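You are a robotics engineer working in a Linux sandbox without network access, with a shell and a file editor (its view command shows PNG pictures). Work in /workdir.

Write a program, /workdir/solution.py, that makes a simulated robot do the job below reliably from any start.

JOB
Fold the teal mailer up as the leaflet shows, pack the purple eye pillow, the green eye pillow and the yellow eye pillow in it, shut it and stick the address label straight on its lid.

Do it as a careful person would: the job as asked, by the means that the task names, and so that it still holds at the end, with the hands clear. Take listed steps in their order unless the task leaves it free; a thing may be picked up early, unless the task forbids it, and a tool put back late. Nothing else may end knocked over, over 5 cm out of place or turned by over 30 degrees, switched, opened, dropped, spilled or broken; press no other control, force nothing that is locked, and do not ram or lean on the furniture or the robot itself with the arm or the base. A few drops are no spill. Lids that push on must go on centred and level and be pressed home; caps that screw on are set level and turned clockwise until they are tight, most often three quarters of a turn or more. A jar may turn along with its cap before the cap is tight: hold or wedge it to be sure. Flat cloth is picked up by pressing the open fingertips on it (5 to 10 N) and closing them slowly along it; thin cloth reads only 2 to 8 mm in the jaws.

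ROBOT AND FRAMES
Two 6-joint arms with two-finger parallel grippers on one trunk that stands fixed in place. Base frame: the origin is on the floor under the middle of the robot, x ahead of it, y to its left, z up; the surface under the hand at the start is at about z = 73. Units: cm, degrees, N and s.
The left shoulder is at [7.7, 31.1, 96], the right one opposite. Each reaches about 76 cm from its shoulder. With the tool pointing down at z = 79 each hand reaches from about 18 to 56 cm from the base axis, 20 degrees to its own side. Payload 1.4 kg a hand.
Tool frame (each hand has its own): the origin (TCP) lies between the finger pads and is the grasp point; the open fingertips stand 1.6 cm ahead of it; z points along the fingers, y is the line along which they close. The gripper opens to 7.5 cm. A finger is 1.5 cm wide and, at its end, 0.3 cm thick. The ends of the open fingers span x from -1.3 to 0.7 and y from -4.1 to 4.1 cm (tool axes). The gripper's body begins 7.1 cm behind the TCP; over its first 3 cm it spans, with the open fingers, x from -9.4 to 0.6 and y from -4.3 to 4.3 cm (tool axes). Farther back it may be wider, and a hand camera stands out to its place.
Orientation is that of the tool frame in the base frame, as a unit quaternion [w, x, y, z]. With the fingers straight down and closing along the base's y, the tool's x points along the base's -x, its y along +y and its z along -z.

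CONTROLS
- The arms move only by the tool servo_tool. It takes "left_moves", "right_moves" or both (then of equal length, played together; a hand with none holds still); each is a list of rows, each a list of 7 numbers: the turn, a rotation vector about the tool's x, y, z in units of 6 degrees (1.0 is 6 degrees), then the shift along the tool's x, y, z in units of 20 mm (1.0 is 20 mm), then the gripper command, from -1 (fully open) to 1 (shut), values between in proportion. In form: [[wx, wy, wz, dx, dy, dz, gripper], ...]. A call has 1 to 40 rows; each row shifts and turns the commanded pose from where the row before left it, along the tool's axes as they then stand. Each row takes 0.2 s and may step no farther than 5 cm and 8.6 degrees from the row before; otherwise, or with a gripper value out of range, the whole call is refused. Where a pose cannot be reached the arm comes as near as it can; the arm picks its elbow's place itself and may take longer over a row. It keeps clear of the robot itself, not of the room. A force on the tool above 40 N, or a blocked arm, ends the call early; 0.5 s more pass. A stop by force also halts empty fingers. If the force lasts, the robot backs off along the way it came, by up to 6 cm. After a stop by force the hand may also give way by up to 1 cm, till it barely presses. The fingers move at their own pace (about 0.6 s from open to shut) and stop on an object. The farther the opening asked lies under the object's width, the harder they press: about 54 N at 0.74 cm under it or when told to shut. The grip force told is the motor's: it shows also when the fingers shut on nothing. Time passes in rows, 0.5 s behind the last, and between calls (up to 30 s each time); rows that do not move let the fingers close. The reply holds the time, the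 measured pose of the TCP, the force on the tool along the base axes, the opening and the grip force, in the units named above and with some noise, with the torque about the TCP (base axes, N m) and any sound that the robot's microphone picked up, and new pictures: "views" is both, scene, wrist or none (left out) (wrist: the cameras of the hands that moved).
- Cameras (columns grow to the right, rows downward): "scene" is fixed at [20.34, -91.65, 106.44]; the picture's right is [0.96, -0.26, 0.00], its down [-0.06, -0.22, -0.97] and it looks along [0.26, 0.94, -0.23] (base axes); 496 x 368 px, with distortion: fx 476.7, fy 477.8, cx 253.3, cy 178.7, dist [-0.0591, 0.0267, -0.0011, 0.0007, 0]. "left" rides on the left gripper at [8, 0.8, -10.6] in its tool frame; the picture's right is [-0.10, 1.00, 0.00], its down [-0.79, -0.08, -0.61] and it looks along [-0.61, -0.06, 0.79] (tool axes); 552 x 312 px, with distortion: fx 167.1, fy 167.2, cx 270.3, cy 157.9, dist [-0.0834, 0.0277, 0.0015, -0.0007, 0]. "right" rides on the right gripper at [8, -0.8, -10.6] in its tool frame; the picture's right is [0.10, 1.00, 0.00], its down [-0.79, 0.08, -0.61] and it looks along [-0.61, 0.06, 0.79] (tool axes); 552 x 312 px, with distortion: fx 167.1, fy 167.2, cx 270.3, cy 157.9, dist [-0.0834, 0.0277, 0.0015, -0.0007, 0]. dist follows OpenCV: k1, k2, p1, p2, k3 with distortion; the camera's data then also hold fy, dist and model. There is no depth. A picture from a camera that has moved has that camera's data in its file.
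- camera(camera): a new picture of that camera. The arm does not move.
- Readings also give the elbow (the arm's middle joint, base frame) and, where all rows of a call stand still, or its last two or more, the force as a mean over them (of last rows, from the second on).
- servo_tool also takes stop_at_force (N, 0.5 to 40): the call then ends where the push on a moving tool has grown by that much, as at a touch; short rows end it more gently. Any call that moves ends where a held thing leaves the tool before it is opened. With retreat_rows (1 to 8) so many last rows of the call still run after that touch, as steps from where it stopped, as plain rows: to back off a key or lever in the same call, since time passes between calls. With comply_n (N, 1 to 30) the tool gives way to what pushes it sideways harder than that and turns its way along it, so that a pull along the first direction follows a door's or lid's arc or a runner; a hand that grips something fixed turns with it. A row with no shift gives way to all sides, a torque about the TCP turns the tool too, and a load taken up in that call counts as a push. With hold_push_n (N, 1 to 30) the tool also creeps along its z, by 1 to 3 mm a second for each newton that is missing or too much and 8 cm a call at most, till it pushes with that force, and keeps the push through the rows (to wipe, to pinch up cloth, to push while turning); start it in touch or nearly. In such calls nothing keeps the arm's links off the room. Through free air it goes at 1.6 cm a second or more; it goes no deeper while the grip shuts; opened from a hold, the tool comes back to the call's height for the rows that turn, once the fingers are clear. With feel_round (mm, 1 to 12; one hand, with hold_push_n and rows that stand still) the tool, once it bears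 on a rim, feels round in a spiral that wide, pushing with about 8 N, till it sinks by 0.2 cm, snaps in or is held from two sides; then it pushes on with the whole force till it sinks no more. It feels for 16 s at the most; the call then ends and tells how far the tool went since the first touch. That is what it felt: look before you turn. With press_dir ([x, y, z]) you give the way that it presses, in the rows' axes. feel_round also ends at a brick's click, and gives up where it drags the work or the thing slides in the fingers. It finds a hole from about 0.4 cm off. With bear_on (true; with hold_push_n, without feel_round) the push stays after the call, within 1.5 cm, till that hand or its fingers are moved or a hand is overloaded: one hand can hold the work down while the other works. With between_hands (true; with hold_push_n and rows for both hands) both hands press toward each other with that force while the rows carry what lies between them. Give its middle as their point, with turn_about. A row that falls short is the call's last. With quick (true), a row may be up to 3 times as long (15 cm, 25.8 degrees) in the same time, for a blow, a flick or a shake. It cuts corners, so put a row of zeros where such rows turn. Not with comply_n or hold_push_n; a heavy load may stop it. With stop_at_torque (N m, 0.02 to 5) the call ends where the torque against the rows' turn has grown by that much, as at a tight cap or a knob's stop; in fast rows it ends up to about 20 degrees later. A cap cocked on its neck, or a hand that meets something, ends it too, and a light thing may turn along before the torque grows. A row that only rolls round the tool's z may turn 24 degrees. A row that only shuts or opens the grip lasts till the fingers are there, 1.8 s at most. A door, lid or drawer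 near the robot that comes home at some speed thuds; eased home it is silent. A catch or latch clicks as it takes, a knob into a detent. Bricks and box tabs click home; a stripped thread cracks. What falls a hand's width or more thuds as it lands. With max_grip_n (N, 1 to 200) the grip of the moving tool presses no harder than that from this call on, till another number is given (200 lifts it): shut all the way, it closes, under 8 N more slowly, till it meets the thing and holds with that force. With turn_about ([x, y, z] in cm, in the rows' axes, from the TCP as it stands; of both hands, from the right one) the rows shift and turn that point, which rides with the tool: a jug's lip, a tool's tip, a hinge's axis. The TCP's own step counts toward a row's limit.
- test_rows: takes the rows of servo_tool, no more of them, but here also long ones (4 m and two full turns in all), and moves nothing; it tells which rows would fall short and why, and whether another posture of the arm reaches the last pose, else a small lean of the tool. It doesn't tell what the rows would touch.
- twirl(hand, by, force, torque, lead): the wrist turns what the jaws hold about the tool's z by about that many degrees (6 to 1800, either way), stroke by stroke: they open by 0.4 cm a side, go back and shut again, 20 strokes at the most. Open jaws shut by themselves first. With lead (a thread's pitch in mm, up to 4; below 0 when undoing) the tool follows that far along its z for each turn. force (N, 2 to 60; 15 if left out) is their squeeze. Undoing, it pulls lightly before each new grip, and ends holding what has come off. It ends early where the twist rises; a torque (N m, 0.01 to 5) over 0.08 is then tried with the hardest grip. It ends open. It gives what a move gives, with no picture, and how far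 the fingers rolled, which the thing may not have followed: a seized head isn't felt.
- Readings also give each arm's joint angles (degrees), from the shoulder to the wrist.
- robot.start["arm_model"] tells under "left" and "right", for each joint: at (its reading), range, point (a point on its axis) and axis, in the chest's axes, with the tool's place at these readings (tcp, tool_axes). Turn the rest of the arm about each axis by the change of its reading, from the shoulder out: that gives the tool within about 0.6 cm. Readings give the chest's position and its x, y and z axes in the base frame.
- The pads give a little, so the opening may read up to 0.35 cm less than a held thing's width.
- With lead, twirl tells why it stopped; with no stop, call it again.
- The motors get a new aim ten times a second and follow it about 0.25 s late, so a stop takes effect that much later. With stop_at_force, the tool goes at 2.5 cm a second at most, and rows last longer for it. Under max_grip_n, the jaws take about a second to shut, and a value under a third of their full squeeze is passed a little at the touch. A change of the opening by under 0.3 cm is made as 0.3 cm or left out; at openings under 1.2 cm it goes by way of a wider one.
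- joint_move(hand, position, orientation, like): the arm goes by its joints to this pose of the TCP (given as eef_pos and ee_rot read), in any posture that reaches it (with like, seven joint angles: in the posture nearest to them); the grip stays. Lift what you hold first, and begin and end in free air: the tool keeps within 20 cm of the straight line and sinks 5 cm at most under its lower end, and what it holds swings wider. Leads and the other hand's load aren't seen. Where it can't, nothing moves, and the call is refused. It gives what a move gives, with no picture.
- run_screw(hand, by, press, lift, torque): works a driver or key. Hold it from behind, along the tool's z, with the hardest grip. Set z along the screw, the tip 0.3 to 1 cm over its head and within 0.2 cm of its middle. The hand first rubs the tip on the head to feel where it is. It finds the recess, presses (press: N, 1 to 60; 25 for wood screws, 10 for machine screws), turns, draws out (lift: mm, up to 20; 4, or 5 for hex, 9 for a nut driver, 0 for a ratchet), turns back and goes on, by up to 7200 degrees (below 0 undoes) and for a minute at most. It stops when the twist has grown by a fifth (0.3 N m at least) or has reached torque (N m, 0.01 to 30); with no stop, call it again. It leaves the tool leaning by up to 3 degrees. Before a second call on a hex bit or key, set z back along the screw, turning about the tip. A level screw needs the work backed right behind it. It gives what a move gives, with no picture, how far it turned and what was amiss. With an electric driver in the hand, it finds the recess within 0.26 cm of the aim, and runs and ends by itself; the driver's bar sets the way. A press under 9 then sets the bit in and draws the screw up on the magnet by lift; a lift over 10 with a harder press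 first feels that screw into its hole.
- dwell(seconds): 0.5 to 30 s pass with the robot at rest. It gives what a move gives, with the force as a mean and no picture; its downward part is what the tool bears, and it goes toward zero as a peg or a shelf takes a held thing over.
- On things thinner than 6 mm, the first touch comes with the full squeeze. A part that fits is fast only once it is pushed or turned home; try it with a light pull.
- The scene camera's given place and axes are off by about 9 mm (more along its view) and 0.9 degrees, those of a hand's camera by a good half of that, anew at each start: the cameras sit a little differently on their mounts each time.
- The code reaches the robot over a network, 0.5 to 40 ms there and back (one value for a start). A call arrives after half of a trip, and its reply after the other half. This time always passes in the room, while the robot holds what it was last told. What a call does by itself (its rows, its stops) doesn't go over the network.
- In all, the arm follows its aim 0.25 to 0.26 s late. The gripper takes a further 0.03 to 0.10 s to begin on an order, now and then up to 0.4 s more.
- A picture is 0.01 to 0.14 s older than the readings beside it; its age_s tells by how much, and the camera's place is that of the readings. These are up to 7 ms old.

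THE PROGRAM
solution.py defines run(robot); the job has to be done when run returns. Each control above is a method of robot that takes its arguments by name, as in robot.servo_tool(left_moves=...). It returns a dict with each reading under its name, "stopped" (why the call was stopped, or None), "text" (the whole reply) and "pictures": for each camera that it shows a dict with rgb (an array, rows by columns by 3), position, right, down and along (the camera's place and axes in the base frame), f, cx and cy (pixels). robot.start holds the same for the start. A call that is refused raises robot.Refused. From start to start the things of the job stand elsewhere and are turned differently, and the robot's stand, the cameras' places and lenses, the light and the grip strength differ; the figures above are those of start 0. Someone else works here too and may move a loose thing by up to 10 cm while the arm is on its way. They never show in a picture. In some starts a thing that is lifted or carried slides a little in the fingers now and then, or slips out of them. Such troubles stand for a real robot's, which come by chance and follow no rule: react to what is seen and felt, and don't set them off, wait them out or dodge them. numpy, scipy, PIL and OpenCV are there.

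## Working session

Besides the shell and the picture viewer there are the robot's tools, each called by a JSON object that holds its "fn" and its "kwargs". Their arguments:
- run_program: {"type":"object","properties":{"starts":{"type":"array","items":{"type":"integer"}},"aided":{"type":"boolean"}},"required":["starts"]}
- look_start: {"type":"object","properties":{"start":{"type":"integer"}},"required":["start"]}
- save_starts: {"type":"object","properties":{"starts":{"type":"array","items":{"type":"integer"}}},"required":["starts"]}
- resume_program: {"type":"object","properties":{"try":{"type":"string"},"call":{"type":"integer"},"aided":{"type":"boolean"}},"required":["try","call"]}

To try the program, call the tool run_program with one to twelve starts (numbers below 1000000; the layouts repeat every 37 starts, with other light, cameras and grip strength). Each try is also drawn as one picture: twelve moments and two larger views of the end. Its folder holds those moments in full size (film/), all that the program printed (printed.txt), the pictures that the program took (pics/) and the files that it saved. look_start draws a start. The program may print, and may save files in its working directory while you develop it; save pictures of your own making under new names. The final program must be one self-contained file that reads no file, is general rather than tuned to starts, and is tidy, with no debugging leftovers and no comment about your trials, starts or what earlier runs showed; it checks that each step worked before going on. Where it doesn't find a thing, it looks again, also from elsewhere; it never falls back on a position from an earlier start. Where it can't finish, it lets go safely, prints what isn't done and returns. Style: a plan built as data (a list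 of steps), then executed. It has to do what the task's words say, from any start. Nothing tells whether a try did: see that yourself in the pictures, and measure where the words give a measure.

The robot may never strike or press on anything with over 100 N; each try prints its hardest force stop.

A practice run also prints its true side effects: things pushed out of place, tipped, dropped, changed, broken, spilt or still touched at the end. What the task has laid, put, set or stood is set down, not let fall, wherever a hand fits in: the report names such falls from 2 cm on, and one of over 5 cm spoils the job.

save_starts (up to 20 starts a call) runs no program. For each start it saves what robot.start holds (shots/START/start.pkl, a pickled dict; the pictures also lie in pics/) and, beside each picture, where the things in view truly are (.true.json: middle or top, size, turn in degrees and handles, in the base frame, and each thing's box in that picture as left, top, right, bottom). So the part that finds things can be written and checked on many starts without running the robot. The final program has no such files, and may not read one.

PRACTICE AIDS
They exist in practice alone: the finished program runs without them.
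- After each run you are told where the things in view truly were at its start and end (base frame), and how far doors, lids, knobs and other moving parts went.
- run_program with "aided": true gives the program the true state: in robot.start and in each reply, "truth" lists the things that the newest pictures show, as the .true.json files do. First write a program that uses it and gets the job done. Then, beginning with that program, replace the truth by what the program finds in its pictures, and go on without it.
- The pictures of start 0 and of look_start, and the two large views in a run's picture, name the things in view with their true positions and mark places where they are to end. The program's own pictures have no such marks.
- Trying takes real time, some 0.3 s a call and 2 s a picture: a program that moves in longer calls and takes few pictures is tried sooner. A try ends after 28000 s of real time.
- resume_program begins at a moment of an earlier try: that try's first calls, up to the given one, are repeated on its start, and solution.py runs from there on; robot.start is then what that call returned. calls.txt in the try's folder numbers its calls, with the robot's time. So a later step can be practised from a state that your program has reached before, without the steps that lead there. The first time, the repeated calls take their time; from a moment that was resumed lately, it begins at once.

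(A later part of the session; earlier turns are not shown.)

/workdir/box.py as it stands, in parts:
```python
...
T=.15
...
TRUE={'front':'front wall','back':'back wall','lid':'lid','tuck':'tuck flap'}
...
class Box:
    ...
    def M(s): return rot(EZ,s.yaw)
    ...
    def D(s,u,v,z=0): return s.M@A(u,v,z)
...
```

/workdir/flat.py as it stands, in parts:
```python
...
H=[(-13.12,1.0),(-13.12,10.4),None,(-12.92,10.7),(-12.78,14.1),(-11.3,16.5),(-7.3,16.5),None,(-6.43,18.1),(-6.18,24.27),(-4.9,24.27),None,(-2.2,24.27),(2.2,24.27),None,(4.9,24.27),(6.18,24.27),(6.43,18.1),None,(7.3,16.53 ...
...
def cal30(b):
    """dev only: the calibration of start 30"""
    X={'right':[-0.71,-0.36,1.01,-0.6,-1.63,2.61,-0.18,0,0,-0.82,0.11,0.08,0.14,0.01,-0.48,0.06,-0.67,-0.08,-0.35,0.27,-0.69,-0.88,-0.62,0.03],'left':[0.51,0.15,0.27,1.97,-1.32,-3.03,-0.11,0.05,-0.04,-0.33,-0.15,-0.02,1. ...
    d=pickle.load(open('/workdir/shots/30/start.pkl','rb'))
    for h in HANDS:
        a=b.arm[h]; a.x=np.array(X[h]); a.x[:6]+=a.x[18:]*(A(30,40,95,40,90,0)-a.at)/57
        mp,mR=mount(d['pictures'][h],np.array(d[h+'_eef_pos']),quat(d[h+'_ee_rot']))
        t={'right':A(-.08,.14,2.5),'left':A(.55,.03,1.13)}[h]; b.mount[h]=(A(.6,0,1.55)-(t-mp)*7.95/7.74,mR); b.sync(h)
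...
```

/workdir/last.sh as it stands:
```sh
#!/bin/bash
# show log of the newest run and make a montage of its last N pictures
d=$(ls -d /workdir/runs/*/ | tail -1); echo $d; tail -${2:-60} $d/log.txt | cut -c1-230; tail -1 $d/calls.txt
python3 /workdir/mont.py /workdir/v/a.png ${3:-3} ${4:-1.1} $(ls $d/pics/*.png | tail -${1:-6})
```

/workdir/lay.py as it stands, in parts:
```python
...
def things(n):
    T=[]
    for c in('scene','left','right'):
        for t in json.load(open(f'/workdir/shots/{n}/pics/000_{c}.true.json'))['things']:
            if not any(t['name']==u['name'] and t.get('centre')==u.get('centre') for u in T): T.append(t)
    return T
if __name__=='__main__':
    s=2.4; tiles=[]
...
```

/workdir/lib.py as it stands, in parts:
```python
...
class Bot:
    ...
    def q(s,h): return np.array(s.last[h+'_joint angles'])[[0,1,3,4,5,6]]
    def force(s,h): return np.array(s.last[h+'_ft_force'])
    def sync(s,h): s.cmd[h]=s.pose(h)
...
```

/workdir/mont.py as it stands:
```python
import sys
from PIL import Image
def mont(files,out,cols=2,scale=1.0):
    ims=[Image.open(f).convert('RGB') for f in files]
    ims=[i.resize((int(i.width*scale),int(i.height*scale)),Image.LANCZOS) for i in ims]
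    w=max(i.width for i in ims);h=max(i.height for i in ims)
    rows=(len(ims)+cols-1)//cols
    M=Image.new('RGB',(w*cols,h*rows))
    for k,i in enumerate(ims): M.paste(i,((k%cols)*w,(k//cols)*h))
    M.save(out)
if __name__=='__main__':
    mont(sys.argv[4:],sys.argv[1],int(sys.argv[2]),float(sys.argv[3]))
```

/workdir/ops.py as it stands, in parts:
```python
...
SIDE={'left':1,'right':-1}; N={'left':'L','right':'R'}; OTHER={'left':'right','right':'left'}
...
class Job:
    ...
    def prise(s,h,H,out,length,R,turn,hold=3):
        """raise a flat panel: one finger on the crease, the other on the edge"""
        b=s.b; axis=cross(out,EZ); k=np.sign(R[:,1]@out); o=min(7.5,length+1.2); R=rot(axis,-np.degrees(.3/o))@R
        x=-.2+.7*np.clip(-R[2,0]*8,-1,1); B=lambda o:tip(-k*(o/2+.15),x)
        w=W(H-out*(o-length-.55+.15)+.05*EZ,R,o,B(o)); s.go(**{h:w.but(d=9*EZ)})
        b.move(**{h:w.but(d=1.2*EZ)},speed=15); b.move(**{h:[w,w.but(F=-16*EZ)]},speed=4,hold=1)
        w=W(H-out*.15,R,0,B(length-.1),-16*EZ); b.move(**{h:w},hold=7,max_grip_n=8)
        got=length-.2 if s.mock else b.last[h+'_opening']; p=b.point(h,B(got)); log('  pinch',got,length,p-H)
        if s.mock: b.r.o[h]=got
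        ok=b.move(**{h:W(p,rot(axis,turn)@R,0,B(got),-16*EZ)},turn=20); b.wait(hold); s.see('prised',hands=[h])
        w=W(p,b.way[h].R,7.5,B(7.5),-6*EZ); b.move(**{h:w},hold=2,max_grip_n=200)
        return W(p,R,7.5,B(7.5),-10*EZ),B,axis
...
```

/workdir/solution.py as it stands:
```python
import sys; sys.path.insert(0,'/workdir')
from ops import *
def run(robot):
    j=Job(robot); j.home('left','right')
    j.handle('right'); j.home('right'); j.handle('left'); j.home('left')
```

```bash
cd /workdir; mkdir -p old; cp core.py ops.py mock.py flat.py box.py old/; cat > core.py <<'E'
import numpy as np, cv2, pickle, time, glob, copy
from scipy.spatial.transform import Rotation as Rot
from scipy.spatial import cKDTree
LOG=None
def log(*a):
    global LOG
    if LOG is None: LOG=open('log.txt','w')
    np.set_printoptions(precision=2,suppress=True,linewidth=220)
    print(*[round(float(x),2) if isinstance(x,float) else x for x in a],file=LOG,flush=True)
EX,EY,EZ=np.eye(3); O3=np.zeros(3)
HANDS=('left','right'); SIDE={'left':1,'right':-1}; OTHER={'left':'right','right':'left'}
def A(*v): return np.array(v,float)
def sind(a): return np.sin(np.radians(a))
def cosd(a): return np.cos(np.radians(a))
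def rv(v): return Rot.from_rotvec(np.asarray(v,float)).as_matrix()
def logR(R): return Rot.from_matrix(R).as_rotvec()
def unit(v): v=np.asarray(v,float); return v/np.linalg.norm(v,axis=-1,keepdims=True)
def rot(axis,deg): return rv(np.multiply.outer(np.radians(deg),unit(axis)))
def quat(q): return Rot.from_quat([q[1],q[2],q[3],q[0]]).as_matrix()
def cross(a,b): return np.cross(a,b)
def tr(R): return np.swapaxes(R,-1,-2)
def mv(R,v): return (R@np.asarray(v,float)[...,None])[...,0]
def frame(z,x=None,y=None):
    z=unit(z)
    if x is not None: x=np.asarray(x,float); x=unit(x-z*(x@z)); y=cross(z,x)
    else: y=np.asarray(y,float); y=unit(y-z*(y@z)); x=cross(y,z)
    return np.column_stack([x,y,z])
KP=A(80,80,80,10,10,10)
RANGE=A((-148,173),(-88,118),(2,175),(-88,88),(2,178),(-118,118))
WRIST=A(4.4,0,16.63); FORE=A(-6,0,24.5)
def hand_balls(o,k):
    S=[]
    for s in(-1,1):
        for z,xm,th in((1.3,-.9,.35),(0,-1.6,.6),(-1.5,-2.6,1.0),(-3,-4,1.4),(-4.5,-5.6,1.9),(-6,-7.6,2.4)):
            r=max(th/2,.3); S+=[(x,s*(o/2+th/2),z,r,0) for x in np.linspace(xm+r,.6-r,max(2,int((.6-xm)/1.2)))]
    S+=[(x,y,-8.6,1.6,1) for x in(-7.9,-5.5,-3.3,-.9) for y in(-3.3,-1.1,1.1,3.3)]
    S+=[(-4.4,0,z,3,2) for z in(-12,-14.5,-17,-19)]+[(x,0,-11,1,3) for x in(0,2,4,6)]+[(8.5,.8*k,-11.2,1.8,3)]
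    return np.array(S)
NAMES=['finger','plate','motor','camera','wrist','forearm','upper']
class Arm:
    def __init__(s,start,h):
        s.k=SIDE[h]; s.base=A(*start['chest position'])+A(6,30*s.k,0); s.x=np.zeros(24); s.dp=O3; s.dR=np.eye(3)
    def chain(s,q):
        q=np.moveaxis(q,-1,0); R1=rot(EZ,-s.k*q[0]); R2,R3,R4=(R1@rot(EY,a) for a in np.cumsum(q[1:4],0)); R5=R4@rot(EX,s.k*(90-q[4])); R=R5@rot(EZ,-s.k*q[5])
        P2=s.base+2*R1[...,0]; P3=P2+26.4*R2[...,2]; P4=P3+R3@FORE; P5=P4+7.39*R4[...,2]
        return P5+R@WRIST,R,np.stack([P2*0+s.base,P2,P3,P4,P5,P5],-2),np.stack([-s.k*R1[...,2],R1[...,1],R1[...,1],R1[...,1],-s.k*R4[...,0],-s.k*R[...,2]],-2)
    def inverse(s,p,R):
        C=p-R@WRIST-s.base; yaw=np.degrees(np.arctan2(C[...,1],C[...,0])); M=rot(EZ,-yaw)@R
        pitch=np.degrees(np.arctan2(M[...,0,2],M[...,2,2])+np.pi/4)%360-45
        r=np.hypot(C[...,0],C[...,1])-2-7.39*sind(pitch); z=C[...,2]-7.39*cosd(pitch); L=np.linalg.norm(FORE)
        bend=np.arccos(np.clip((r*r+z*z-26.4**2-L*L)/(2*26.4*L),-1,1))
        q2=np.degrees(np.arctan2(r,z)-np.arctan2(L*np.sin(bend),26.4+L*np.cos(bend))); q3=np.degrees(bend-np.arctan2(FORE[0],FORE[2]))
        return np.stack([-s.k*yaw,q2,q3,pitch-q2-q3,90+s.k*np.degrees(np.arcsin(np.clip(M[...,1,2],-1,1))),-s.k*np.degrees(np.arctan2(M[...,1,0],M[...,1,1]))],-1)
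    def model(s,q,x):
        p,R,P,Ax=s.chain(q+x[:6]+x[18:24]*(q-A(30,40,95,40,90,0))/57); B=rv(np.radians(x[15:18])); R=B@R; o=s.base-4.1*EZ
        return o+x[12:15]+(p-o)@B.T+R@x[6:9],R@rv(np.radians(x[9:12]))
    def true(s,q): p,R=s.model(q,s.x); return p+s.dp,s.dR@R
    def solve(s,p,R):
        pn,Rn=p,R
        for _ in range(6):
            q=s.inverse(pn,Rn); pt,Rt=s.true(q); pn=pn+p-pt; Rn=R@tr(Rt)@Rn
        return q
    def margin(s,q):
        m=np.minimum(q-RANGE[:,0],RANGE[:,1]-q); m[...,2]=np.minimum(m[...,2],q[...,2]-25); return m
    def sag(s,q,F,at,T=O3):
        p,R,P,Ax=s.chain(q); return np.degrees((mv(cross(Ax,(p+mv(R,at))[...,None,:]-P),F)/100+mv(Ax,T))/KP)
    def balls(s,q,o):
        p,R=s.true(q); _,_,P,Ax=s.chain(q); H=hand_balls(o,s.k); t=np.linspace(0,1,8)[:,None]; P=P[...,None,:]; Ax=Ax[...,None,:]
        d=unit(P[...,3,:,:]-P[...,2,:,:]); k=P[...,2,:,:]+d*1.4+cross(d,Ax[...,2,:,:])*5.8
        C=np.concatenate([p[...,None,:]+H[:,:3]@tr(R),P[...,4,:,:]+s.k*5.45*Ax[...,4,:,:],P[...,3,:,:],k+(P[...,3,:,:]-k)*t,P[...,1,:,:]+(P[...,2,:,:]-P[...,1,:,:])*t],-2)
        return C,np.r_[H[:,3],3.4,4,[3.3]*8,[3.8]*8],np.r_[H[:,4],4,4,[5]*8,[6]*8].astype(int)
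class W:
    """waypoint: tool point `at` at p, orientation R, opening o, pushing with F"""
    def __init__(s,p,R,o=None,at=O3,F=O3,T=O3,joint=False,card=None): s.card=card;s.joint=joint;s.p=np.array(p,float);s.R=R;s.o=o;s.at=np.array(at,float);s.F=np.array(F,float);s.T=np.array(T,float)
    def point(s,at=O3): return s.p+s.R@(np.asarray(at,float)-s.at)
    def but(s,d=O3,**k):
        w=copy.copy(s); w.p=w.p+d; w.joint=False
        for a,v in k.items(): setattr(w,a,np.array(v,float) if a in('F','T','p') else v)
        return w
def tip(y=0.,x=-.2): return A(x,y,1.6)
def gaps(arm,q,o,other=None,cloud=None,fingers=False):
    """room to spare, by kind: all above 0 is good"""
    q=np.atleast_2d(q); C,r,n=arm.balls(q,o); m=arm.margin(q).min(0); out={'q%d'%(m.argmin()+1):(m.min()-4)/3}
    def put(name,D,sel): D=np.where(sel,D,99).min(0); out[name+':'+NAMES[n[D.argmin()]]]=D.min()
    put('table',C[...,2]-r-74.2,n>0)
    put('shelf',np.hypot(np.maximum(C[...,0]-16.5,0),np.maximum(C[...,2]-83.4,0))-r-2,n<5)
    put('shoulder',np.linalg.norm(np.maximum(np.abs(np.abs(C)-A(8,30,90))-A(7,5,9),0),axis=-1)-r-2,n<4)
    if other is not None: put('arm',(np.linalg.norm(C[:,:,None]-other[0],axis=-1)-other[1]).min(-1)-r-2.2,n>=0)
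    for k,c in (cloud or {}).items(): put(k,cKDTree(c).query(C)[0]-r-.5,n>=(0 if fingers else 1))
    return out
def worst(g,lim=0): return ' '.join(f'{k}={v:.1f}' for k,v in sorted(g.items(),key=lambda e:e[1]) if v<lim)
SKIP=('pictures','text','truth','arm_model')
class Bot:
    def __init__(s,robot):
        s.r=robot; s.last=robot.start; s.mock=type(robot).__name__=='Mock'
        if s.mock: KP[:]=1e5
        s.arm={h:Arm(robot.start,h) for h in HANDS}
        s.cmd={}; s.way={}; s.qw={}; s.truth={}; s.t0=time.time(); s.rec=[]; s.mem={}; s.hist=[]; s.mount={}; s.watch=None
        for h in HANDS: s.sync(h); s.way[h].o=7.5
        s.note(robot.start)
        if s.last['clock']>0:
            best=None
            for f in sorted(glob.glob('/workdir/runs/*/state2.pkl'))[::-1]:
                for e in pickle.load(open(f,'rb')):
                    if abs(e['last']['clock']-s.last['clock'])<.35 and all(np.abs(np.array(e['last'][h+'_eef_pos'])-s.last[h+'_eef_pos']).max()<.25 for h in HANDS): best=e
                if best: break
            if best: s.__dict__.update({k:v for k,v in best.items() if k!='last'})
            log('resumed',best is not None)
    def save(s):
        if s.mock: return
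        s.hist.append(copy.deepcopy(dict(last={k:v for k,v in s.last.items() if k not in SKIP},**{k:getattr(s,k) for k in('cmd','way','qw','mem','arm','mount')})))
        pickle.dump(s.hist,open('state2.pkl','wb'))
    def note(s,r):
        for t in r.get('truth') or []: s.truth[t['name'].replace('teal mailer ','')]=t
    def read(s,h): return np.array(s.last[h+'_eef_pos']),quat(s.last[h+'_ee_rot'])
    def q(s,h): return s.arm[h].inverse(*s.read(h))
    def pose(s,h): return s.arm[h].true(s.q(h))
    def point(s,h,at): p,R=s.pose(h); return p+R@at
    def force(s,h): return np.array(s.last[h+'_ft_force'])
    def push(s,h,at=None):
        """force at the tool point from the joints' lag"""
        a=s.arm[h]; q=s.q(h); qc=a.inverse(*s.cmd[h]); p,R,P,Ax=a.chain(q)
        J=cross(Ax,p+R@(s.way[h].at if at is None else at)-P)/100; w=A(1,1,1,3,3,3)
        return np.linalg.lstsq(J*w[:,None],np.radians(qc-q)*KP*w,rcond=None)[0]
    def sync(s,h):
        o=s.way[h].o if h in s.way else None
        s.cmd[h]=s.read(h); s.qw[h]=s.q(h); s.way[h]=W(*s.pose(h),o)
    def rebase(s,h):
        """after the arm's model changed"""
        w=s.way[h]; p,R=s.arm[h].true(s.qw[h]); s.way[h]=w.but(p=p+R@w.at,R=R)
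    def took(s,r):
        s.last=r; s.note(r)
        extra=[l for l in r['text'].split('\n') if l and not l.startswith(('left_','right_','clock','chest','left joints','right joints','stops so far'))]
        if extra or r['stopped']: log('   !!',r['stopped'],extra)
        return r
    def path(s,way,speed,turn):
        """joint angles, loaded joint angles and opening, row by row"""
        n=len(next(iter(way.values()))); cur={h:s.way[h] for h in way}; q={h:s.qw[h] for h in way}; out={h:([],[],[]) for h in way}
        for i in range(n):
            k=1; end={}
            for h in way:
                a,b=cur[h],way[h][i]; end[h]=s.arm[h].solve(b.point(),b.R)
                if b.o is None: b=way[h][i]=b.but(o=a.o)
                k=max(k,np.abs(end[h]-q[h]).max()/max(turn,40)*5,np.linalg.norm(b.p-a.point(b.at))/speed*5,np.degrees(np.linalg.norm(logR(a.R.T@b.R)))/turn*5,np.linalg.norm(b.F-a.F)/4)
            k=int(np.ceil(k-1e-6)); t=np.arange(1,k+1)[:,None]/k
            for h in way:
                a,b=cur[h],way[h][i]; arm=s.arm[h]; R=a.R@rv(logR(a.R.T@b.R)*t)
                Q=q[h]+(end[h]-q[h])*t if b.joint else arm.solve(a.point(b.at)*(1-t)+b.p*t-R@b.at,R)
                if s.watch: s.watch(h,Q,b)
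                if not s.mock and arm.margin(Q).min()<0: log('   UNREACHABLE',h,i,b.p,Q[arm.margin(Q).min(1).argmin()]); raise RuntimeError('unreachable')
                out[h][0].extend(Q); out[h][1].extend(Q+arm.sag(Q,a.F*(1-t),a.at,a.T*(1-t))+arm.sag(Q,b.F*t,b.at,b.T*t)); out[h][2].extend([b.o]*k)
                cur[h]=b; q[h]=end[h]
        return out,cur,q
    def rows(s,way,speed,turn,hold):
        path,cur,q=s.path(way,speed,turn); out={h:[] for h in way}; cmd={h:s.cmd[h] for h in way}; pose={h:s.arm[h].chain(np.array(path[h][1]))[:2] for h in way}
        for i in range(len(next(iter(path.values()))[0])):
            step={h:(pose[h][0][i]-cmd[h][0],logR(cmd[h][1].T@pose[h][1][i])) for h in way}
            m=int(max(max(np.linalg.norm(d)/4.8,np.degrees(np.linalg.norm(w))/8.4) for d,w in step.values()))+1
            for h,(d,w) in step.items():
                out[h]+=[[*(np.degrees(w)/6/m),*((cmd[h][1]@rv(w*l/m)).T@d/m/2),float(np.clip(1-path[h][2][i]/3.75,-1,1))] for l in range(m)]
                cmd[h]=pose[h][0][i],pose[h][1][i]
        for h in way: out[h]+=[[0]*6+out[h][-1][6:]]*hold
        return out,cur,q,cmd
    def move(s,speed=10,turn=35,hold=0,**kw):
        way={h:kw.pop(h) for h in HANDS if h in kw}; way={h:list(w) if isinstance(w,(list,tuple)) else [w] for h,w in way.items()}
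        rows,cur,q,cmd=s.rows(way,speed,turn,hold)
        for a in range(0,len(next(iter(rows.values()))),40):
            r=s.took(s.r.servo_tool(**{h+'_moves':[[float(x) for x in w] for w in rows[h][a:a+40]] for h in way},**kw))
            bad=r['stopped'] or 'out of reach' in r['text']
            if bad: break
        s.way.update(cur); s.qw.update(q); s.cmd.update(cmd)
        if bad:
            for h in (HANDS if r['stopped'] else way): s.sync(h)
        s.save()
        if 'out of reach' in r['text']: raise RuntimeError('fell short')
        return not bad
    def wait(s,t): s.took(s.r.dwell(seconds=t)); s.save()
    def look(s,cam):
        r=s.r.camera(camera=cam); s.note(r)
        s.rec.append(dict(cam=cam,pic=r['pictures'][cam],read={k:v for k,v in s.last.items() if k not in SKIP},truth=r.get('truth')))
        pickle.dump(s.rec,open('rec.pkl','wb'))
        return r['pictures'][cam]
    def state(s,tag='',cams=('scene',),hands=HANDS):
        s.truth={}
        for c in cams: s.look(c)
        m=s.truth.get('teal mailer',{})
        log(f'[{tag}] t={s.last["clock"]} n={len(s.rec)}',m.get('centre'),m.get('yaw'),m.get('tilt'),' '.join(''.join(w[0] for w in k.split())+('' if 'wing' not in k else 'g')+'=%d'%round(v['now']) for k,v in sorted(s.truth.items()) if 'now' in v and abs(v['now'])>1))
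        for h in hands:
            w=s.way[h]; p,R=s.pose(h)
            log('    ',h,'err',p+R@w.at-w.p,np.degrees(logR(R@w.R.T)).round(1),'push',s.push(h).round(1),'o',s.last[h+'_opening'],s.last[h+'_grip_force'],'q',s.q(h).round())
E
cat > mock.py <<'E'
"""Kinematic dry run of solution.py: reach and clearance only."""
import sys,json,pickle,runpy,os
sys.path.insert(0,'/workdir')
from core import *
class Mock:
    class Refused(Exception): pass
    def __init__(s,n,last=None):
        s.start=pickle.load(open(f'/workdir/shots/{n}/start.pkl','rb')); s.arm={h:Arm(s.start,h) for h in HANDS}
        if last: s.start.update(last)
        s.start['truth']=sum([json.load(open(f'/workdir/shots/{n}/pics/000_{c}.true.json'))['things'] for c in('scene','left','right')],[])
        s.c={h:(np.array(s.start[h+'_eef_pos']),quat(s.start[h+'_ee_rot'])) for h in HANDS}; s.o={h:s.start[h+'_opening'] for h in HANDS}; s.t=0; s.n=0
    def reply(s):
        r=dict(stopped=None,text='',clock=round(s.t,1),truth=s.start['truth'],pictures=s.start['pictures'])
        for h,(p,R) in s.c.items():
            x=Rot.from_matrix(R).as_quat(); r.update({h+'_eef_pos':list(p),h+'_ee_rot':[x[3],*x[:3]],h+'_ft_force':[0,0,0],h+'_opening':s.o[h],h+'_grip_force':0})
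        return r
    def camera(s,camera): return s.reply()
    def dwell(s,seconds): s.t+=seconds; return s.reply()
    def servo_tool(s,left_moves=None,right_moves=None,**k):
        s.n+=1
        for h,m in(('left',left_moves),('right',right_moves)):
            for w in np.array(m or []):
                p,R=s.c[h]; assert np.linalg.norm(w[3:6])*2<=5 and np.linalg.norm(w[:3])*6<=8.6
                s.c[h]=(p+R@w[3:6]*2,R@rv(np.radians(w[:3]*6)));s.o[h]=(1-w[6])*3.75
        s.t+=.5+.2*len(left_moves or right_moves); return s.reply()
if __name__=='__main__':
    os.makedirs('/tmp/mock',exist_ok=True); os.chdir('/tmp/mock'); last=None
    if len(sys.argv)>2: 
        d=glob.glob('/workdir/runs/'+sys.argv[2]+'*')[0]; t=[float(l.split()[1]) for l in open(d+'/calls.txt') if l.split()[0]==sys.argv[3]][0]
        last=min(pickle.load(open(d+'/state2.pkl','rb')),key=lambda e:abs(e['last']['clock']-t))['last']
    m=Mock(int(sys.argv[1]),last)
    try: runpy.run_path('/workdir/solution.py')['run'](m)
    except RuntimeError as e: print(e); os.system('tail -2 log.txt')
    print('dry run:',m.n,'calls',round(m.t),'s')
E
cat > /tmp/g.py <<'E'
import sys; sys.path.insert(0,'/workdir')
from core import *
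import kin
np.set_printoptions(precision=3,suppress=True,linewidth=200)
d=pickle.load(open('shots/30/start.pkl','rb'))
rec=pickle.load(open('runs/014_start30/rec.pkl','rb'))
for e in rec[:28:4]:
  for h in HANDS:
    a=Arm(d,h); r=e['read']; q=a.inverse(np.array(r[h+'_eef_pos']),quat(r[h+'_ee_rot'])); print(h,q-np.array(r[h+'_joint angles'])[[0,1,3,4,5,6]],a.chain(q)[0]-r[h+'_eef_pos'])
sys.path.insert(0,'old'); 
import runpy; om=runpy.run_path('old/mock.py')
for h in HANDS:
  a=Arm(d,h); q=A(30,40,95,20,70,30); S=om['spheres'](kin.Arm(d,h),q,3,h); C,r,n=a.balls(q,3); print(S[S[:,4]==4][:,:3],C[n==4], S[S[:,4]==5][:2,:3],C[n==5][:2])
E
python3 /tmp/g.py
```

```text
left [-0.049  0.043  0.01  -0.048  0.046 -0.078] [0. 0. 0.]
right [ 0.026  0.118 -0.184  0.135  0.02  -0.017] [0. 0. 0.]
left [-0.038  0.017 -0.042 -0.069  0.046 -0.067] [0. 0. 0.]
right [ 0.051  0.043 -0.14   0.087 -0.019  0.086] [-0.  0. -0.]
left [-0.074  0.024 -0.027 -0.047 -0.059 -0.103] [0. 0. 0.]
right [ 0.075  0.062 -0.112  0.052 -0.047  0.044] [ 0. -0.  0.]
left [-0.062  0.096  0.    -0.045 -0.059 -0.092] [0. 0. 0.]
right [ 0.057  0.142 -0.217  0.157  0.022 -0.03 ] [ 0.  0. -0.]
left [-0.011 -0.115  0.22  -0.173  0.024  0.005] [0. 0. 0.]
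right [ 0.076 -0.016  0.013  0.047 -0.006  0.119] [-0.  0. -0.]
left [-0.007 -0.033  0.085 -0.081  0.046  0.063] [ 0. -0. -0.]
right [ 0.064  0.01  -0.034 -0.031 -0.006  0.107] [0. 0. 0.]
left [ 0.03   0.078 -0.176  0.183  0.029 -0.059] [ 0. -0.  0.]
right [ 0.016 -0.049  0.05  -0.007 -0.067  0.059] [0. 0. 0.]
[[ 48.091   5.663  98.741]
 [ 41.107   9.704 103.143]] [[ 48.088   5.671  98.748]
 [ 41.106   9.702 103.142]] [[ 26.075  18.382 120.459]
 [ 28.223  17.142 117.985]] [[ 26.07   18.383 120.457]
 [ 28.218  17.143 117.983]]
[[ 48.09   -5.732  98.744]
 [ 41.099  -9.762 103.138]] [[ 48.088  -5.731  98.748]
 [ 41.106  -9.762 103.142]] [[ 26.072 -18.445 120.454]
 [ 28.219 -17.204 117.98 ]] [[ 26.07  -18.443 120.457]
 [ 28.218 -17.203 117.983]]
```

```bash
cd /workdir; cat > ex.py <<'E'
from core import *
from box import *
ST=pickle.load(open('/workdir/shots/30/start.pkl','rb')); ARM={h:Arm(ST,h) for h in HANDS}
POSES=[(34,0),(34,-8),(34,8),(31,0),(37,0)]
def score(h,ws,box=None,other=None,fingers=False,skip=()):
    g={}
    for w in ws:
        cloud=None
        if box is not None:
            if w.card: box.a.update(w.card)
            cloud={n:c for n,c in box.cloud().items() if c[:,2].max()>74 and n not in skip}
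        a=ARM[h]; ob=None if other is None else ARM[OTHER[h]].balls(ARM[OTHER[h]].solve(other.point(),other.R),other.o or 0)
        for k,v in gaps(a,a.solve(w.point(),w.R),w.o or 0,ob,cloud,fingers).items(): g[k]=min(g.get(k,9),v)
    return g
def show(tag,gs): print(tag,' | '.join(worst(g) or 'ok' for g in gs))
E
cat > /tmp/e.py <<'E'
import sys; sys.path.insert(0,'/workdir')
from ex import *
for name,h,H,out,cam in(('innerR','right',(0,-17.75),(0,-1),(-1,0)),('innerR','left',(0,-17.75),(0,-1),(-1,0)),('front','right',(-6.65,-6),(-1,0),(0,-1)),('front','right',(-6.65,5),(-1,0),(0,-1)),('wingR','right',(20.5,-9.7),(0,-1),(-1,0))):
  for tilt in(-15,0,15,30,45):
   for ang in((0,),(45,),(58,)):
    gs=[]
    for c in POSES:
        b=Box(c,0); R=frame(-EZ-np.tan(np.radians(tilt))*b.D(*cam),x=b.D(*cam)); axis=cross(b.D(*out),EZ)
        gs.append(score(h,[W(b.P(*H,.3)+rot(axis,a)@EZ*(3.2 if a else 0),rot(axis,a)@R,0 if a else 7.5,tip()) for a in ang]))
    if sum(worst(g)=='' for g in gs)>0: show(f'{name} {h} {H} tilt {tilt} a {ang}',gs)
E
python3 /tmp/e.py
```

```text
innerR right (0, -17.75) tilt -15 a (0,) ok | ok | ok | ok | ok
innerR right (0, -17.75) tilt -15 a (45,) q4=-2.8 | ok | q4=-10.8 | q4=-0.8 | q4=-5.9
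innerR right (0, -17.75) tilt 0 a (0,) ok | ok | ok | ok | ok
innerR right (0, -17.75) tilt 0 a (45,) ok | ok | q4=-4.5 | ok | ok
innerR right (0, -17.75) tilt 0 a (58,) q4=-3.6 | ok | q4=-12.0 | q4=-2.1 | q4=-6.0
innerR right (0, -17.75) tilt 15 a (0,) ok | ok | ok | shelf:camera=-1.0 | ok
innerR right (0, -17.75) tilt 15 a (45,) ok | ok | ok | shelf:camera=-1.0 | ok
innerR right (0, -17.75) tilt 15 a (58,) ok | ok | q4=-7.6 | shelf:camera=-1.0 | ok
innerR right (0, -17.75) tilt 30 a (0,) shelf:camera=-0.2 | shelf:camera=-0.2 | shelf:camera=-0.2 | shelf:camera=-3.2 | ok
innerR right (0, -17.75) tilt 30 a (45,) shelf:camera=-0.2 | shelf:camera=-0.2 | shelf:camera=-0.2 | shelf:camera=-3.2 | ok
innerR right (0, -17.75) tilt 30 a (58,) shelf:camera=-0.2 | shelf:camera=-0.2 | shelf:camera=-0.2 q4=-0.2 | shelf:camera=-3.2 | ok
innerR right (0, -17.75) tilt 45 a (0,) shelf:camera=-1.5 | shelf:camera=-1.5 | shelf:camera=-1.5 | shelf:camera=-3.8 | ok
innerR right (0, -17.75) tilt 45 a (45,) shelf:camera=-1.5 | shelf:camera=-1.5 | shelf:camera=-1.5 | shelf:camera=-3.8 | ok
innerR right (0, -17.75) tilt 45 a (58,) shelf:camera=-1.5 | shelf:camera=-1.5 | shelf:camera=-1.5 | shelf:camera=-3.8 | ok
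innerR left (0, -17.75) tilt -15 a (45,) ok | ok | ok | ok | ok
innerR left (0, -17.75) tilt -15 a (58,) ok | ok | ok | ok | ok
innerR left (0, -17.75) tilt 0 a (0,) q3=-5.1 | q3=-5.1 | ok | q3=-5.1 | q3=-5.1
innerR left (0, -17.75) tilt 0 a (45,) ok | ok | ok | ok | ok
innerR left (0, -17.75) tilt 0 a (58,) ok | ok | ok | ok | ok
innerR left (0, -17.75) tilt 15 a (0,) q3=-5.1 | q3=-5.1 shelf:camera=-1.4 | ok | shelf:camera=-1.0 | q3=-5.1
innerR left (0, -17.75) tilt 15 a (45,) ok | ok | ok | shelf:camera=-1.0 | ok
innerR left (0, -17.75) tilt 15 a (58,) ok | ok | ok | shelf:camera=-1.0 | ok
innerR left (0, -17.75) tilt 30 a (0,) shelf:camera=-0.2 | q3=-5.1 shelf:camera=-2.1 | shelf:camera=-0.2 | shelf:camera=-3.2 | ok
innerR left (0, -17.75) tilt 30 a (45,) shelf:camera=-0.2 | shelf:camera=-0.2 | shelf:camera=-0.2 | shelf:camera=-3.2 | ok
innerR left (0, -17.75) tilt 30 a (58,) shelf:camera=-0.2 | shelf:camera=-0.2 | shelf:camera=-0.2 | shelf:camera=-3.2 | ok
innerR left (0, -17.75) tilt 45 a (0,) shelf:camera=-1.5 | q3=-5.1 shelf:camera=-2.4 | shelf:camera=-1.5 | shelf:camera=-3.8 | ok
innerR left (0, -17.75) tilt 45 a (45,) shelf:camera=-1.5 | shelf:camera=-1.5 | shelf:camera=-1.5 | shelf:camera=-3.8 | ok
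front right (-6.65, -6) tilt -15 a (0,) ok | ok | ok | shelf:finger=-0.3 | ok
front right (-6.65, -6) tilt 0 a (0,) ok | ok | ok | shelf:finger=-0.3 | ok
front right (-6.65, -6) tilt 0 a (45,) q4=-3.0 | ok | q4=-8.7 | q4=-0.2 | q4=-7.4
front right (-6.65, -6) tilt 15 a (0,) ok | ok | ok | shelf:finger=-0.3 | ok
front right (-6.65, -6) tilt 15 a (45,) ok | ok | q4=-1.0 | ok | q4=-1.2
front right (-6.65, -6) tilt 30 a (0,) ok | ok | ok | shelf:finger=-0.3 | ok
front right (-6.65, -6) tilt 30 a (45,) ok | ok | ok | ok | ok
front right (-6.65, -6) tilt 30 a (58,) q4=-1.3 | q4=-1.6 | q4=-2.2 | ok | q4=-5.1
front right (-6.65, -6) tilt 45 a (0,) ok | ok | ok | shelf:finger=-0.3 | ok
front right (-6.65, -6) tilt 45 a (45,) ok | ok | ok | ok | ok
front right (-6.65, 5) tilt -15 a (0,) ok | ok | q3=-5.1 | shelf:finger=-0.3 | ok
front right (-6.65, 5) tilt 0 a (0,) ok | ok | ok | shelf:finger=-0.3 | ok
front right (-6.65, 5) tilt 15 a (0,) ok | ok | ok | shelf:finger=-0.3 | ok
front right (-6.65, 5) tilt 15 a (45,) q4=-4.5 | ok | q3=-5.1 | ok | q4=-6.2
front right (-6.65, 5) tilt 30 a (0,) ok | ok | ok | shelf:finger=-0.3 | ok
front right (-6.65, 5) tilt 30 a (45,) ok | ok | ok | ok | ok
front right (-6.65, 5) tilt 30 a (58,) q4=-3.9 | q4=-1.4 | q3=-5.1 | ok | q4=-7.0
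front right (-6.65, 5) tilt 45 a (0,) ok | ok | ok | shelf:finger=-0.3 | ok
front right (-6.65, 5) tilt 45 a (45,) ok | ok | ok | ok | ok
wingR right (20.5, -9.7) tilt 15 a (0,) ok | ok | q3=-5.1 | ok | ok
wingR right (20.5, -9.7) tilt 30 a (0,) ok | ok | ok | ok | ok
wingR right (20.5, -9.7) tilt 30 a (45,) q3=-5.1 | ok | q3=-5.1 | q3=-5.1 | q3=-5.1
wingR right (20.5, -9.7) tilt 30 a (58,) q3=-5.1 | ok | q3=-5.1 | q3=-5.1 | q3=-5.1
wingR right (20.5, -9.7) tilt 45 a (0,) ok | ok | ok | ok | ok
wingR right (20.5, -9.7) tilt 45 a (45,) ok | ok | q3=-5.1 | ok | ok
wingR right (20.5, -9.7) tilt 45 a (58,) ok | ok | q3=-5.1 | ok | ok
```

```bash
cd /workdir; cat > ops.py <<'E'
import builtins
from flat import *
from box import *
N={'left':'L','right':'R'}
DOWN=np.diag([-1.,1,-1])
class Job:
    def __init__(s,robot):
        s.b=b=Bot(robot); s.mock=b.mock; s.tag=''; s.seen=''
        if s.mock: b.watch=s.watch
        if 'box' not in b.mem:
            cal30(b); m=b.truth['teal mailer']; b.mem['box']=Box(m['centre'],m['yaw']+90)
        s.box=b.mem['box']
    def watch(s,h,Q,w):
        b=s.b; o=OTHER[h]
        if w.card: s.box.a.update(w.card); Q=Q[-1:]
        t=worst(gaps(b.arm[h],Q,w.o,b.arm[o].balls(b.qw[o],b.way[o].o),{n:c for n,c in s.box.cloud().items() if c[:,2].max()>74},w.joint))
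        if t and t!=s.seen: print(s.tag,h,w.p.round(),w.card or '',t)
        s.seen=t
    def see(s,tag,cams=('scene',),hands=(),**expect):
        s.box.a.update(expect); s.tag=tag
        if s.mock: return
        s.b.state(tag,cams,hands); t=s.b.truth
        if 'teal mailer' in t:
            m=t['teal mailer']; s.box.c[:2]=m['centre'][:2]; s.box.yaw=m['yaw']+90
        for n,k in TRUE.items():
            if k in t: s.box.a[n]=t[k]['now']
        s.b.save()
    def ori(s,fwd=0,left=0,cam=180):
        """fingers down, the wrist leaning by fwd along u and by left along v, the camera toward the bearing cam"""
        D=s.box.D; a=np.hypot(fwd,left); R=rot(EZ,s.box.yaw+cam-180)@DOWN
        return rot(D(-left,fwd),a)@R if a else R
    def go(s,**k): s.b.move(**{h:[w.but(joint=True) for w in (v if isinstance(v,list) else [v])] for h,v in k.items()},speed=24,turn=45)
    def home(s,*hands): s.go(**{h:W(A(31,SIDE[h]*33,93),DOWN) for h in hands})
    def lift(s,h,d):
        s.b.move(**{h:[s.b.way[h].but(F=O3,T=O3),s.b.way[h].but(d=d,F=O3,T=O3)]},speed=14)
    def pin(s,h,u,v,R,o=0,F=20):
        w=W(s.box.P(u,v,.05),R,o,tip()); s.go(**{h:w.but(d=11*EZ)})
        s.b.move(**{h:[w.but(d=1.2*EZ),w.but(d=.6*EZ),w,w.but(F=-F*EZ)]},speed=15)
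    def prise(s,h,H,out,length,R,turn,hold=3):
        """raise a flat panel: one finger on the crease, the other on the edge"""
        b=s.b; axis=cross(out,EZ); k=np.sign(R[:,1]@out); o=min(7.5,length+1.2); R0=R; R=rot(axis,-np.degrees(.3/o))@R
        x=-.2+.7*np.clip(-R[2,0]*8,-1,1); B=lambda o:tip(-k*(o/2+.15),x)
        w=W(H-out*(o-length-.55+.15)+.05*EZ,R,o,B(o)); s.go(**{h:w.but(d=9*EZ)})
        b.move(**{h:[w.but(d=1.2*EZ),w.but(d=.6*EZ),w,w.but(F=-16*EZ)]},speed=15,hold=1)
        w=W(H-out*.15,R,0,B(length-.1),-16*EZ); b.move(**{h:w},hold=7,max_grip_n=8)
        got=length-.2 if s.mock else b.last[h+'_opening']; p=b.point(h,B(got)); log('  pinch',got,length,p-H)
        if s.mock: b.r.o[h]=got
        ok=b.move(**{h:W(p,rot(axis,turn)@R,0,B(got),-16*EZ)},turn=25); b.wait(hold); s.see('prised',hands=[h])
        b.move(**{h:W(p,b.way[h].R,7.5,B(7.5),-6*EZ)},hold=1,max_grip_n=200)
        b.move(**{h:W(p,R0,7.5,B(7.5),-12*EZ)}); s.see('back',hands=[h])
        return b.way[h],B,axis
    def take(s,h,H,out,length,R,turn=50):
        """prise, stand the panel up between the fingers and take it by its faces"""
        b=s.b; w,B,axis=s.prise(h,H,out,length,R,turn)
        b.move(**{h:[w.but(o=o,at=B(o)) for o in np.arange(7,1.4,-.5)]},hold=2,max_grip_n=12); s.see('closed',hands=[h])
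        w=W(H+3.3*EZ,R,1.5,tip()); b.move(**{h:[b.way[h].but(F=O3),w]},speed=6); b.move(**{h:w.but(o=0)},hold=3,max_grip_n=40); s.see('grasped',hands=[h])
    def bend(s,h,H,axis,angle,back,hold=5):
        b=s.b; w=b.way[h]; at=lambda a,m=0:W(H+rot(axis,a)@(w.p-H),rot(axis,a)@w.R,0,w.at,-2*EZ*m,axis*.15*m)
        b.move(**{h:[at(angle*t,t) for t in(.33,.67,1)]},turn=30); b.wait(hold); s.see('over',hands=[h])
        b.move(**{h:[at(angle+(back-angle)*t) for t in(.33,.67,1)]}); b.move(**{h:b.way[h].but(o=2.5)},hold=1,max_grip_n=200)
        s.lift(h,7*EZ)
    def inner(s,h):
        k=SIDE[h]; n=N[h]; s.tag='inner'; out=s.box.D(0,k)
        s.take(h,s.box.P(2,k*17.9),out,6.37,s.ori(-15))
        s.bend(h,s.box.P(2,k*17.75,.3),cross(out,EZ),48,-8); s.see('done',**{'top'+n:40,'inner'+n:40})
E
cat > solution.py <<'E'
import sys; sys.path.insert(0,'/workdir')
from ops import *
def run(robot):
    j=Job(robot); j.home('left','right')
    j.inner('right'); j.home('right'); j.inner('left'); j.home('left')
E
sed -i 's/a.x\[:6\]+=a.x\[18:\]\*(A(30,40,95,40,90,0)-a.at)\/57/a.x[:6]+=a.x[18:]*(A(30,40,95,40,90,0)-np.array(pickle.load(open("\/workdir\/shots\/0\/start.pkl","rb"))["arm_model"][h]["at"])[[0,1,3,4,5,6]])\/57/' flat.py; time python3 mock.py 30
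```

```text
dry run: 29 calls 70 s
real	0m0.902s
user	0m0.899s
sys	0m0.111s
```

{"fn": "run_program", "kwargs": {"starts": [30], "aided": true}}

```text
start 30: the program ran to its end; ended at 75 s after 45 calls; force stops 1, the hardest at 40 N; side effects: none; picture: runs/023_start30/film.png
truly, at the start (base frame, cm): teal mailer middle [36.7, -0.6, 73.1], turned -88.0 degrees; eye pillow middle [27.8, 32.5, 73.9], turned 168.0 degrees; teal mailer inside top [37.1, -0.6, 73.3], turned -88.0 degrees; eye pillow middle [40.8, 34.3, 73.9], turned -74.0 degrees; eye pillow middle [60.6, 27.5, 73.9], turned 162.0 degrees; address label middle [46.6, -32.0, 80.5], turned -115.0 degrees; foam insert middle [36.7, 53.5, 75.3], turned -89.0 degrees; teal mailer front wall middle [26.8, -1.0, 73.1], turned to 0.0 degrees (shut 90.0, open 0.0); teal mailer right front ear middle [27.5, -14.5, 73.1], turned to -0.0 degrees (shut 90.0, open 0.0); gift tray middle [36.7, 72.0, 75.1], turned -90.0 degrees; teal mailer right outer wall middle [37.3, -14.7, 73.1], turned to 0.0 degrees (shut 90.0, open 0.0); teal mailer left front ear middle [26.3, 12.4, 73.1], turned to -0.0 degrees (shut 90.0, open 0.0); teal mailer right wall top middle [37.4, -18.3, 73.1], turned to 0.0 degrees (shut 90.0, open 0.0); teal mailer left outer wall middle [36.1, 13.5, 73.1], turned to 0.0 degrees (shut 90.0, open 0.0); teal mailer back wall middle [46.6, -0.2, 73.1], turned to -0.0 degrees (shut 90.0, open 0.0); teal mailer right inner wall middle [37.6, -21.8, 73.1], turned to 0.0 degrees (shut 90.0, open 0.0)
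truly, at the end (base frame, cm): teal mailer middle [36.6, 3.5, 73.2], turned -89.0 degrees; eye pillow middle [27.8, 32.5, 73.9], turned 168.0 degrees; teal mailer inside top [37.0, 3.5, 73.3], turned -89.0 degrees; eye pillow middle [40.8, 34.3, 73.9], turned -74.0 degrees; eye pillow middle [60.6, 27.5, 73.9], turned 162.0 degrees; address label middle [46.6, -32.0, 80.5], turned -115.0 degrees; teal mailer left inner wall middle [36.1, 24.7, 73.2], turned to 0.5 degrees (shut 90.0, open 0.0); teal mailer left wall top middle [36.2, 21.2, 73.2], turned to -0.4 degrees (shut 90.0, open 0.0); label feeder middle [50.0, -33.6, 76.7], turned -115.0 degrees; teal mailer right inner wall middle [37.2, -17.7, 73.4], turned to 5.2 degrees (shut 90.0, open 0.0); teal mailer left outer wall middle [36.3, 17.6, 73.2], turned to 0.0 degrees (shut 90.0, open 0.0); teal mailer left front ear middle [26.5, 16.7, 73.2], turned to 0.0 degrees (shut 90.0, open 0.0); foam insert middle [36.7, 53.5, 75.3], turned -89.0 degrees; teal mailer right wall top middle [37.1, -14.2, 73.2], turned to -0.3 degrees (shut 90.0, open 0.0); teal mailer left back ear middle [46.1, 17.2, 73.2], turned to 0.0 degrees (shut 90.0, open 0.0); teal mailer right front ear middle [27.2, -10.2, 73.2], turned to 0.3 degrees (shut 90.0, open 0.0)
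truly, parts that move: teal mailer front wall turns from 90 (shut) to 0 (open) degrees: 0 at the start, 0 to 0 on the way, 0 at the end; teal mailer right front ear turns from 90 (shut) to 0 (open) degrees: -0 at the start, -0 to 0.3 on the way, 0.3 at the end; teal mailer right outer wall turns from 90 (shut) to 0 (open) degrees: 0 at the start, -0.1 to 0.1 on the way, 0.1 at the end; teal mailer left front ear turns from 90 (shut) to 0 (open) degrees: -0 at the start, -0 to -0 on the way, 0 at the end; teal mailer right wall top turns from 90 (shut) to 0 (open) degrees: 0 at the start, -1.2 to 0.7 on the way, -0.3 at the end; teal mailer left outer wall turns from 90 (shut) to 0 (open) degrees: 0 at the start, 0 to 0 on the way, 0 at the end; teal mailer back wall turns from 90 (shut) to 0 (open) degrees: -0 at the start, -0 to -0 on the way, -0 at the end; teal mailer right inner wall turns from 90 (shut) to 0 (open) degrees: 0 at the start, 0 to 7.3 on the way, 5.2 at the end
```

```bash
cd /workdir; ./last.sh 6 60 3 1
```

```text
/workdir/runs/023_start30/
  pinch 7.15 6.37 [0.06 0.77 0.06]
   !! stopped in row 9 (right hand): the force on the tool passed its limit at 40 N (the readings are from after the stop); the commanded pose is now the measured one ['stopped in row 9 (right hand): the force on the tool passed i
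[prised] t=13.7 n=1 [36.7, -0.5, 73.2] -87.0 0 riw=4
     right err [-0.22  0.37 -0.27] [ 0.9  0.1 -0.3] push [ 0.5 -0.8  0.6] o 1.13 0.0 q [ 31.  42. 104.  34. 126.  22.]
[back] t=16.3 n=2 [36.7, -0.5, 73.2] -87.0 0 riw=4
     right err [-0.16 -0.32  0.02] [-1.5  0.1  0. ] push [  0.3   0.6 -13.1] o 7.43 0.0 q [ 16.  32. 120.  13.  97.  10.]
[closed] t=19.7 n=3 [36.7, -0.6, 73.2] -87.0 0 riw=7
     right err [-0.12 -2.51  0.19] [-4.5 -0.  -1.1] push [ -0.    3.9 -14.9] o 6.12 14.6 q [ 19.  33. 119.  15. 101.  13.]
[grasped] t=23.9 n=4 [36.8, 2.6, 73.2] -89.0 0 riw=5
     right err [-0.25  0.38 -0.45] [0.9 0.3 0.2] push [-0.4 -1.   3.2] o 0.0 1.9 q [ 21.  28. 119.  18.  96.  15.]
[over] t=31.8 n=5 [36.8, 2.6, 73.2] -89.0 0 riw=5
     right err [-0.35  0.41 -0.74] [ 1.9  0.6 -0.1] push [ 0.5 -1.  -0. ] o 0.0 2.5 q [ 43.  58.  78.  66. 136.  40.]
[done] t=36.8 n=6 [36.8, 2.6, 73.2] -89.0 0 riw=5
  pinch 6.62 6.37 [-0.11  0.06 -0.03]
[prised] t=50.3 n=7 [36.7, 3.2, 73.2] -89.0 0 riw=5
     left err [ 0.01 -1.73 -2.11] [-5.3 -0.6  1.6] push [-0.4  0.6 -9. ] o 0.0 0.1 q [ 34.  50. 100.  41. 133.  39.]
[back] t=53.6 n=8 [36.7, 3.2, 73.2] -89.0 0 riw=5
     left err [-0.25  0.68  0.06] [1.6 0.6 0.2] push [  0.7  -1.6 -14.5] o 7.45 0.0 q [  9.  28. 129.   8.  95.  13.]
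[closed] t=57.3 n=9 [36.6, 3.6, 73.2] -89.0 0 riw=5
     left err [-0.38  0.92  0.07] [1.8 0.8 0.1] push [  0.6  -1.6 -14.3] o 1.61 0.6 q [ 14.  29. 127.   9.  96.  18.]
[grasped] t=60.6 n=10 [36.6, 3.5, 73.2] -89.0 0 riw=5
     left err [-0.16  0.25 -0.2 ] [0.3 0.3 0.1] push [-0.3 -0.3  1.3] o 0.0 33.5 q [ 16.  23. 126.  14.  95.  20.]
[over] t=68.4 n=11 [36.6, 3.5, 73.2] -89.0 0 
     left err [-0.2   0.09 -0.41] [-0.5  0.4  0.4] push [-0.  -0.2 -0.2] o 0.0 33.8 q [ 39.  55.  90.  54. 136.  45.]
[done] t=73.3 n=12 [36.6, 3.5, 73.2] -89.0 0 riw=5
45 74.7 s servo_tool
```

View /workdir/v/a.png

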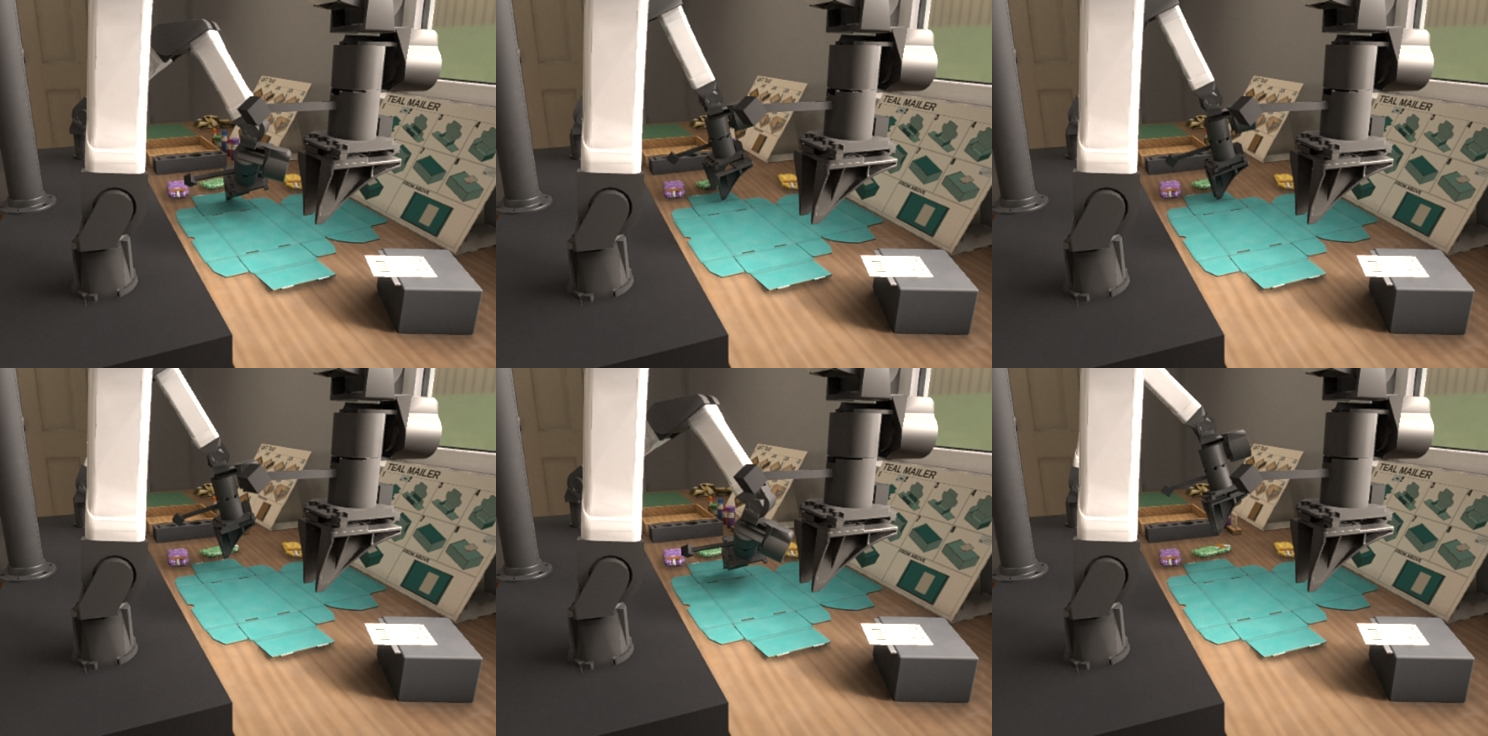

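```bash
cd /workdir; python3 - <<'E'
s=open('ops.py').read()
s=s.replace("ok=b.move(**{h:W(p,rot(axis,turn)@R,0,B(got),-16*EZ)},turn=25); b.wait(hold); s.see('prised',hands=[h])",
"for a in(turn/2,turn): ok=b.move(**{h:W(p,rot(axis,a)@R,0,B(got),-14*EZ)},turn=18); s.see('prised',hands=[h])\n        b.wait(hold)")
s=s.replace("P(2,k*17.9),out,6.37,s.ori(-15))","P(0,k*17.9),out,6.37,s.ori(-tilt))").replace("P(2,k*17.75","P(0,k*17.75").replace("def inner(s,h)","def inner(s,h,tilt)")
open('ops.py','w').write(s)
s=open('core.py').read()
s=s.replace("log('   !!',r['stopped'],extra)","log('   !!',r['stopped'] or extra)")
open('core.py','w').write(s)
E
cat > solution.py <<'E'
import sys; sys.path.insert(0,'/workdir')
from ops import *
def run(robot):
    j=Job(robot); j.home('left','right')
    j.inner('right',4); j.home('right'); j.inner('left',15); j.home('left')
E
python3 mock.py 30
```

```text
dry run: 31 calls 72 s
```

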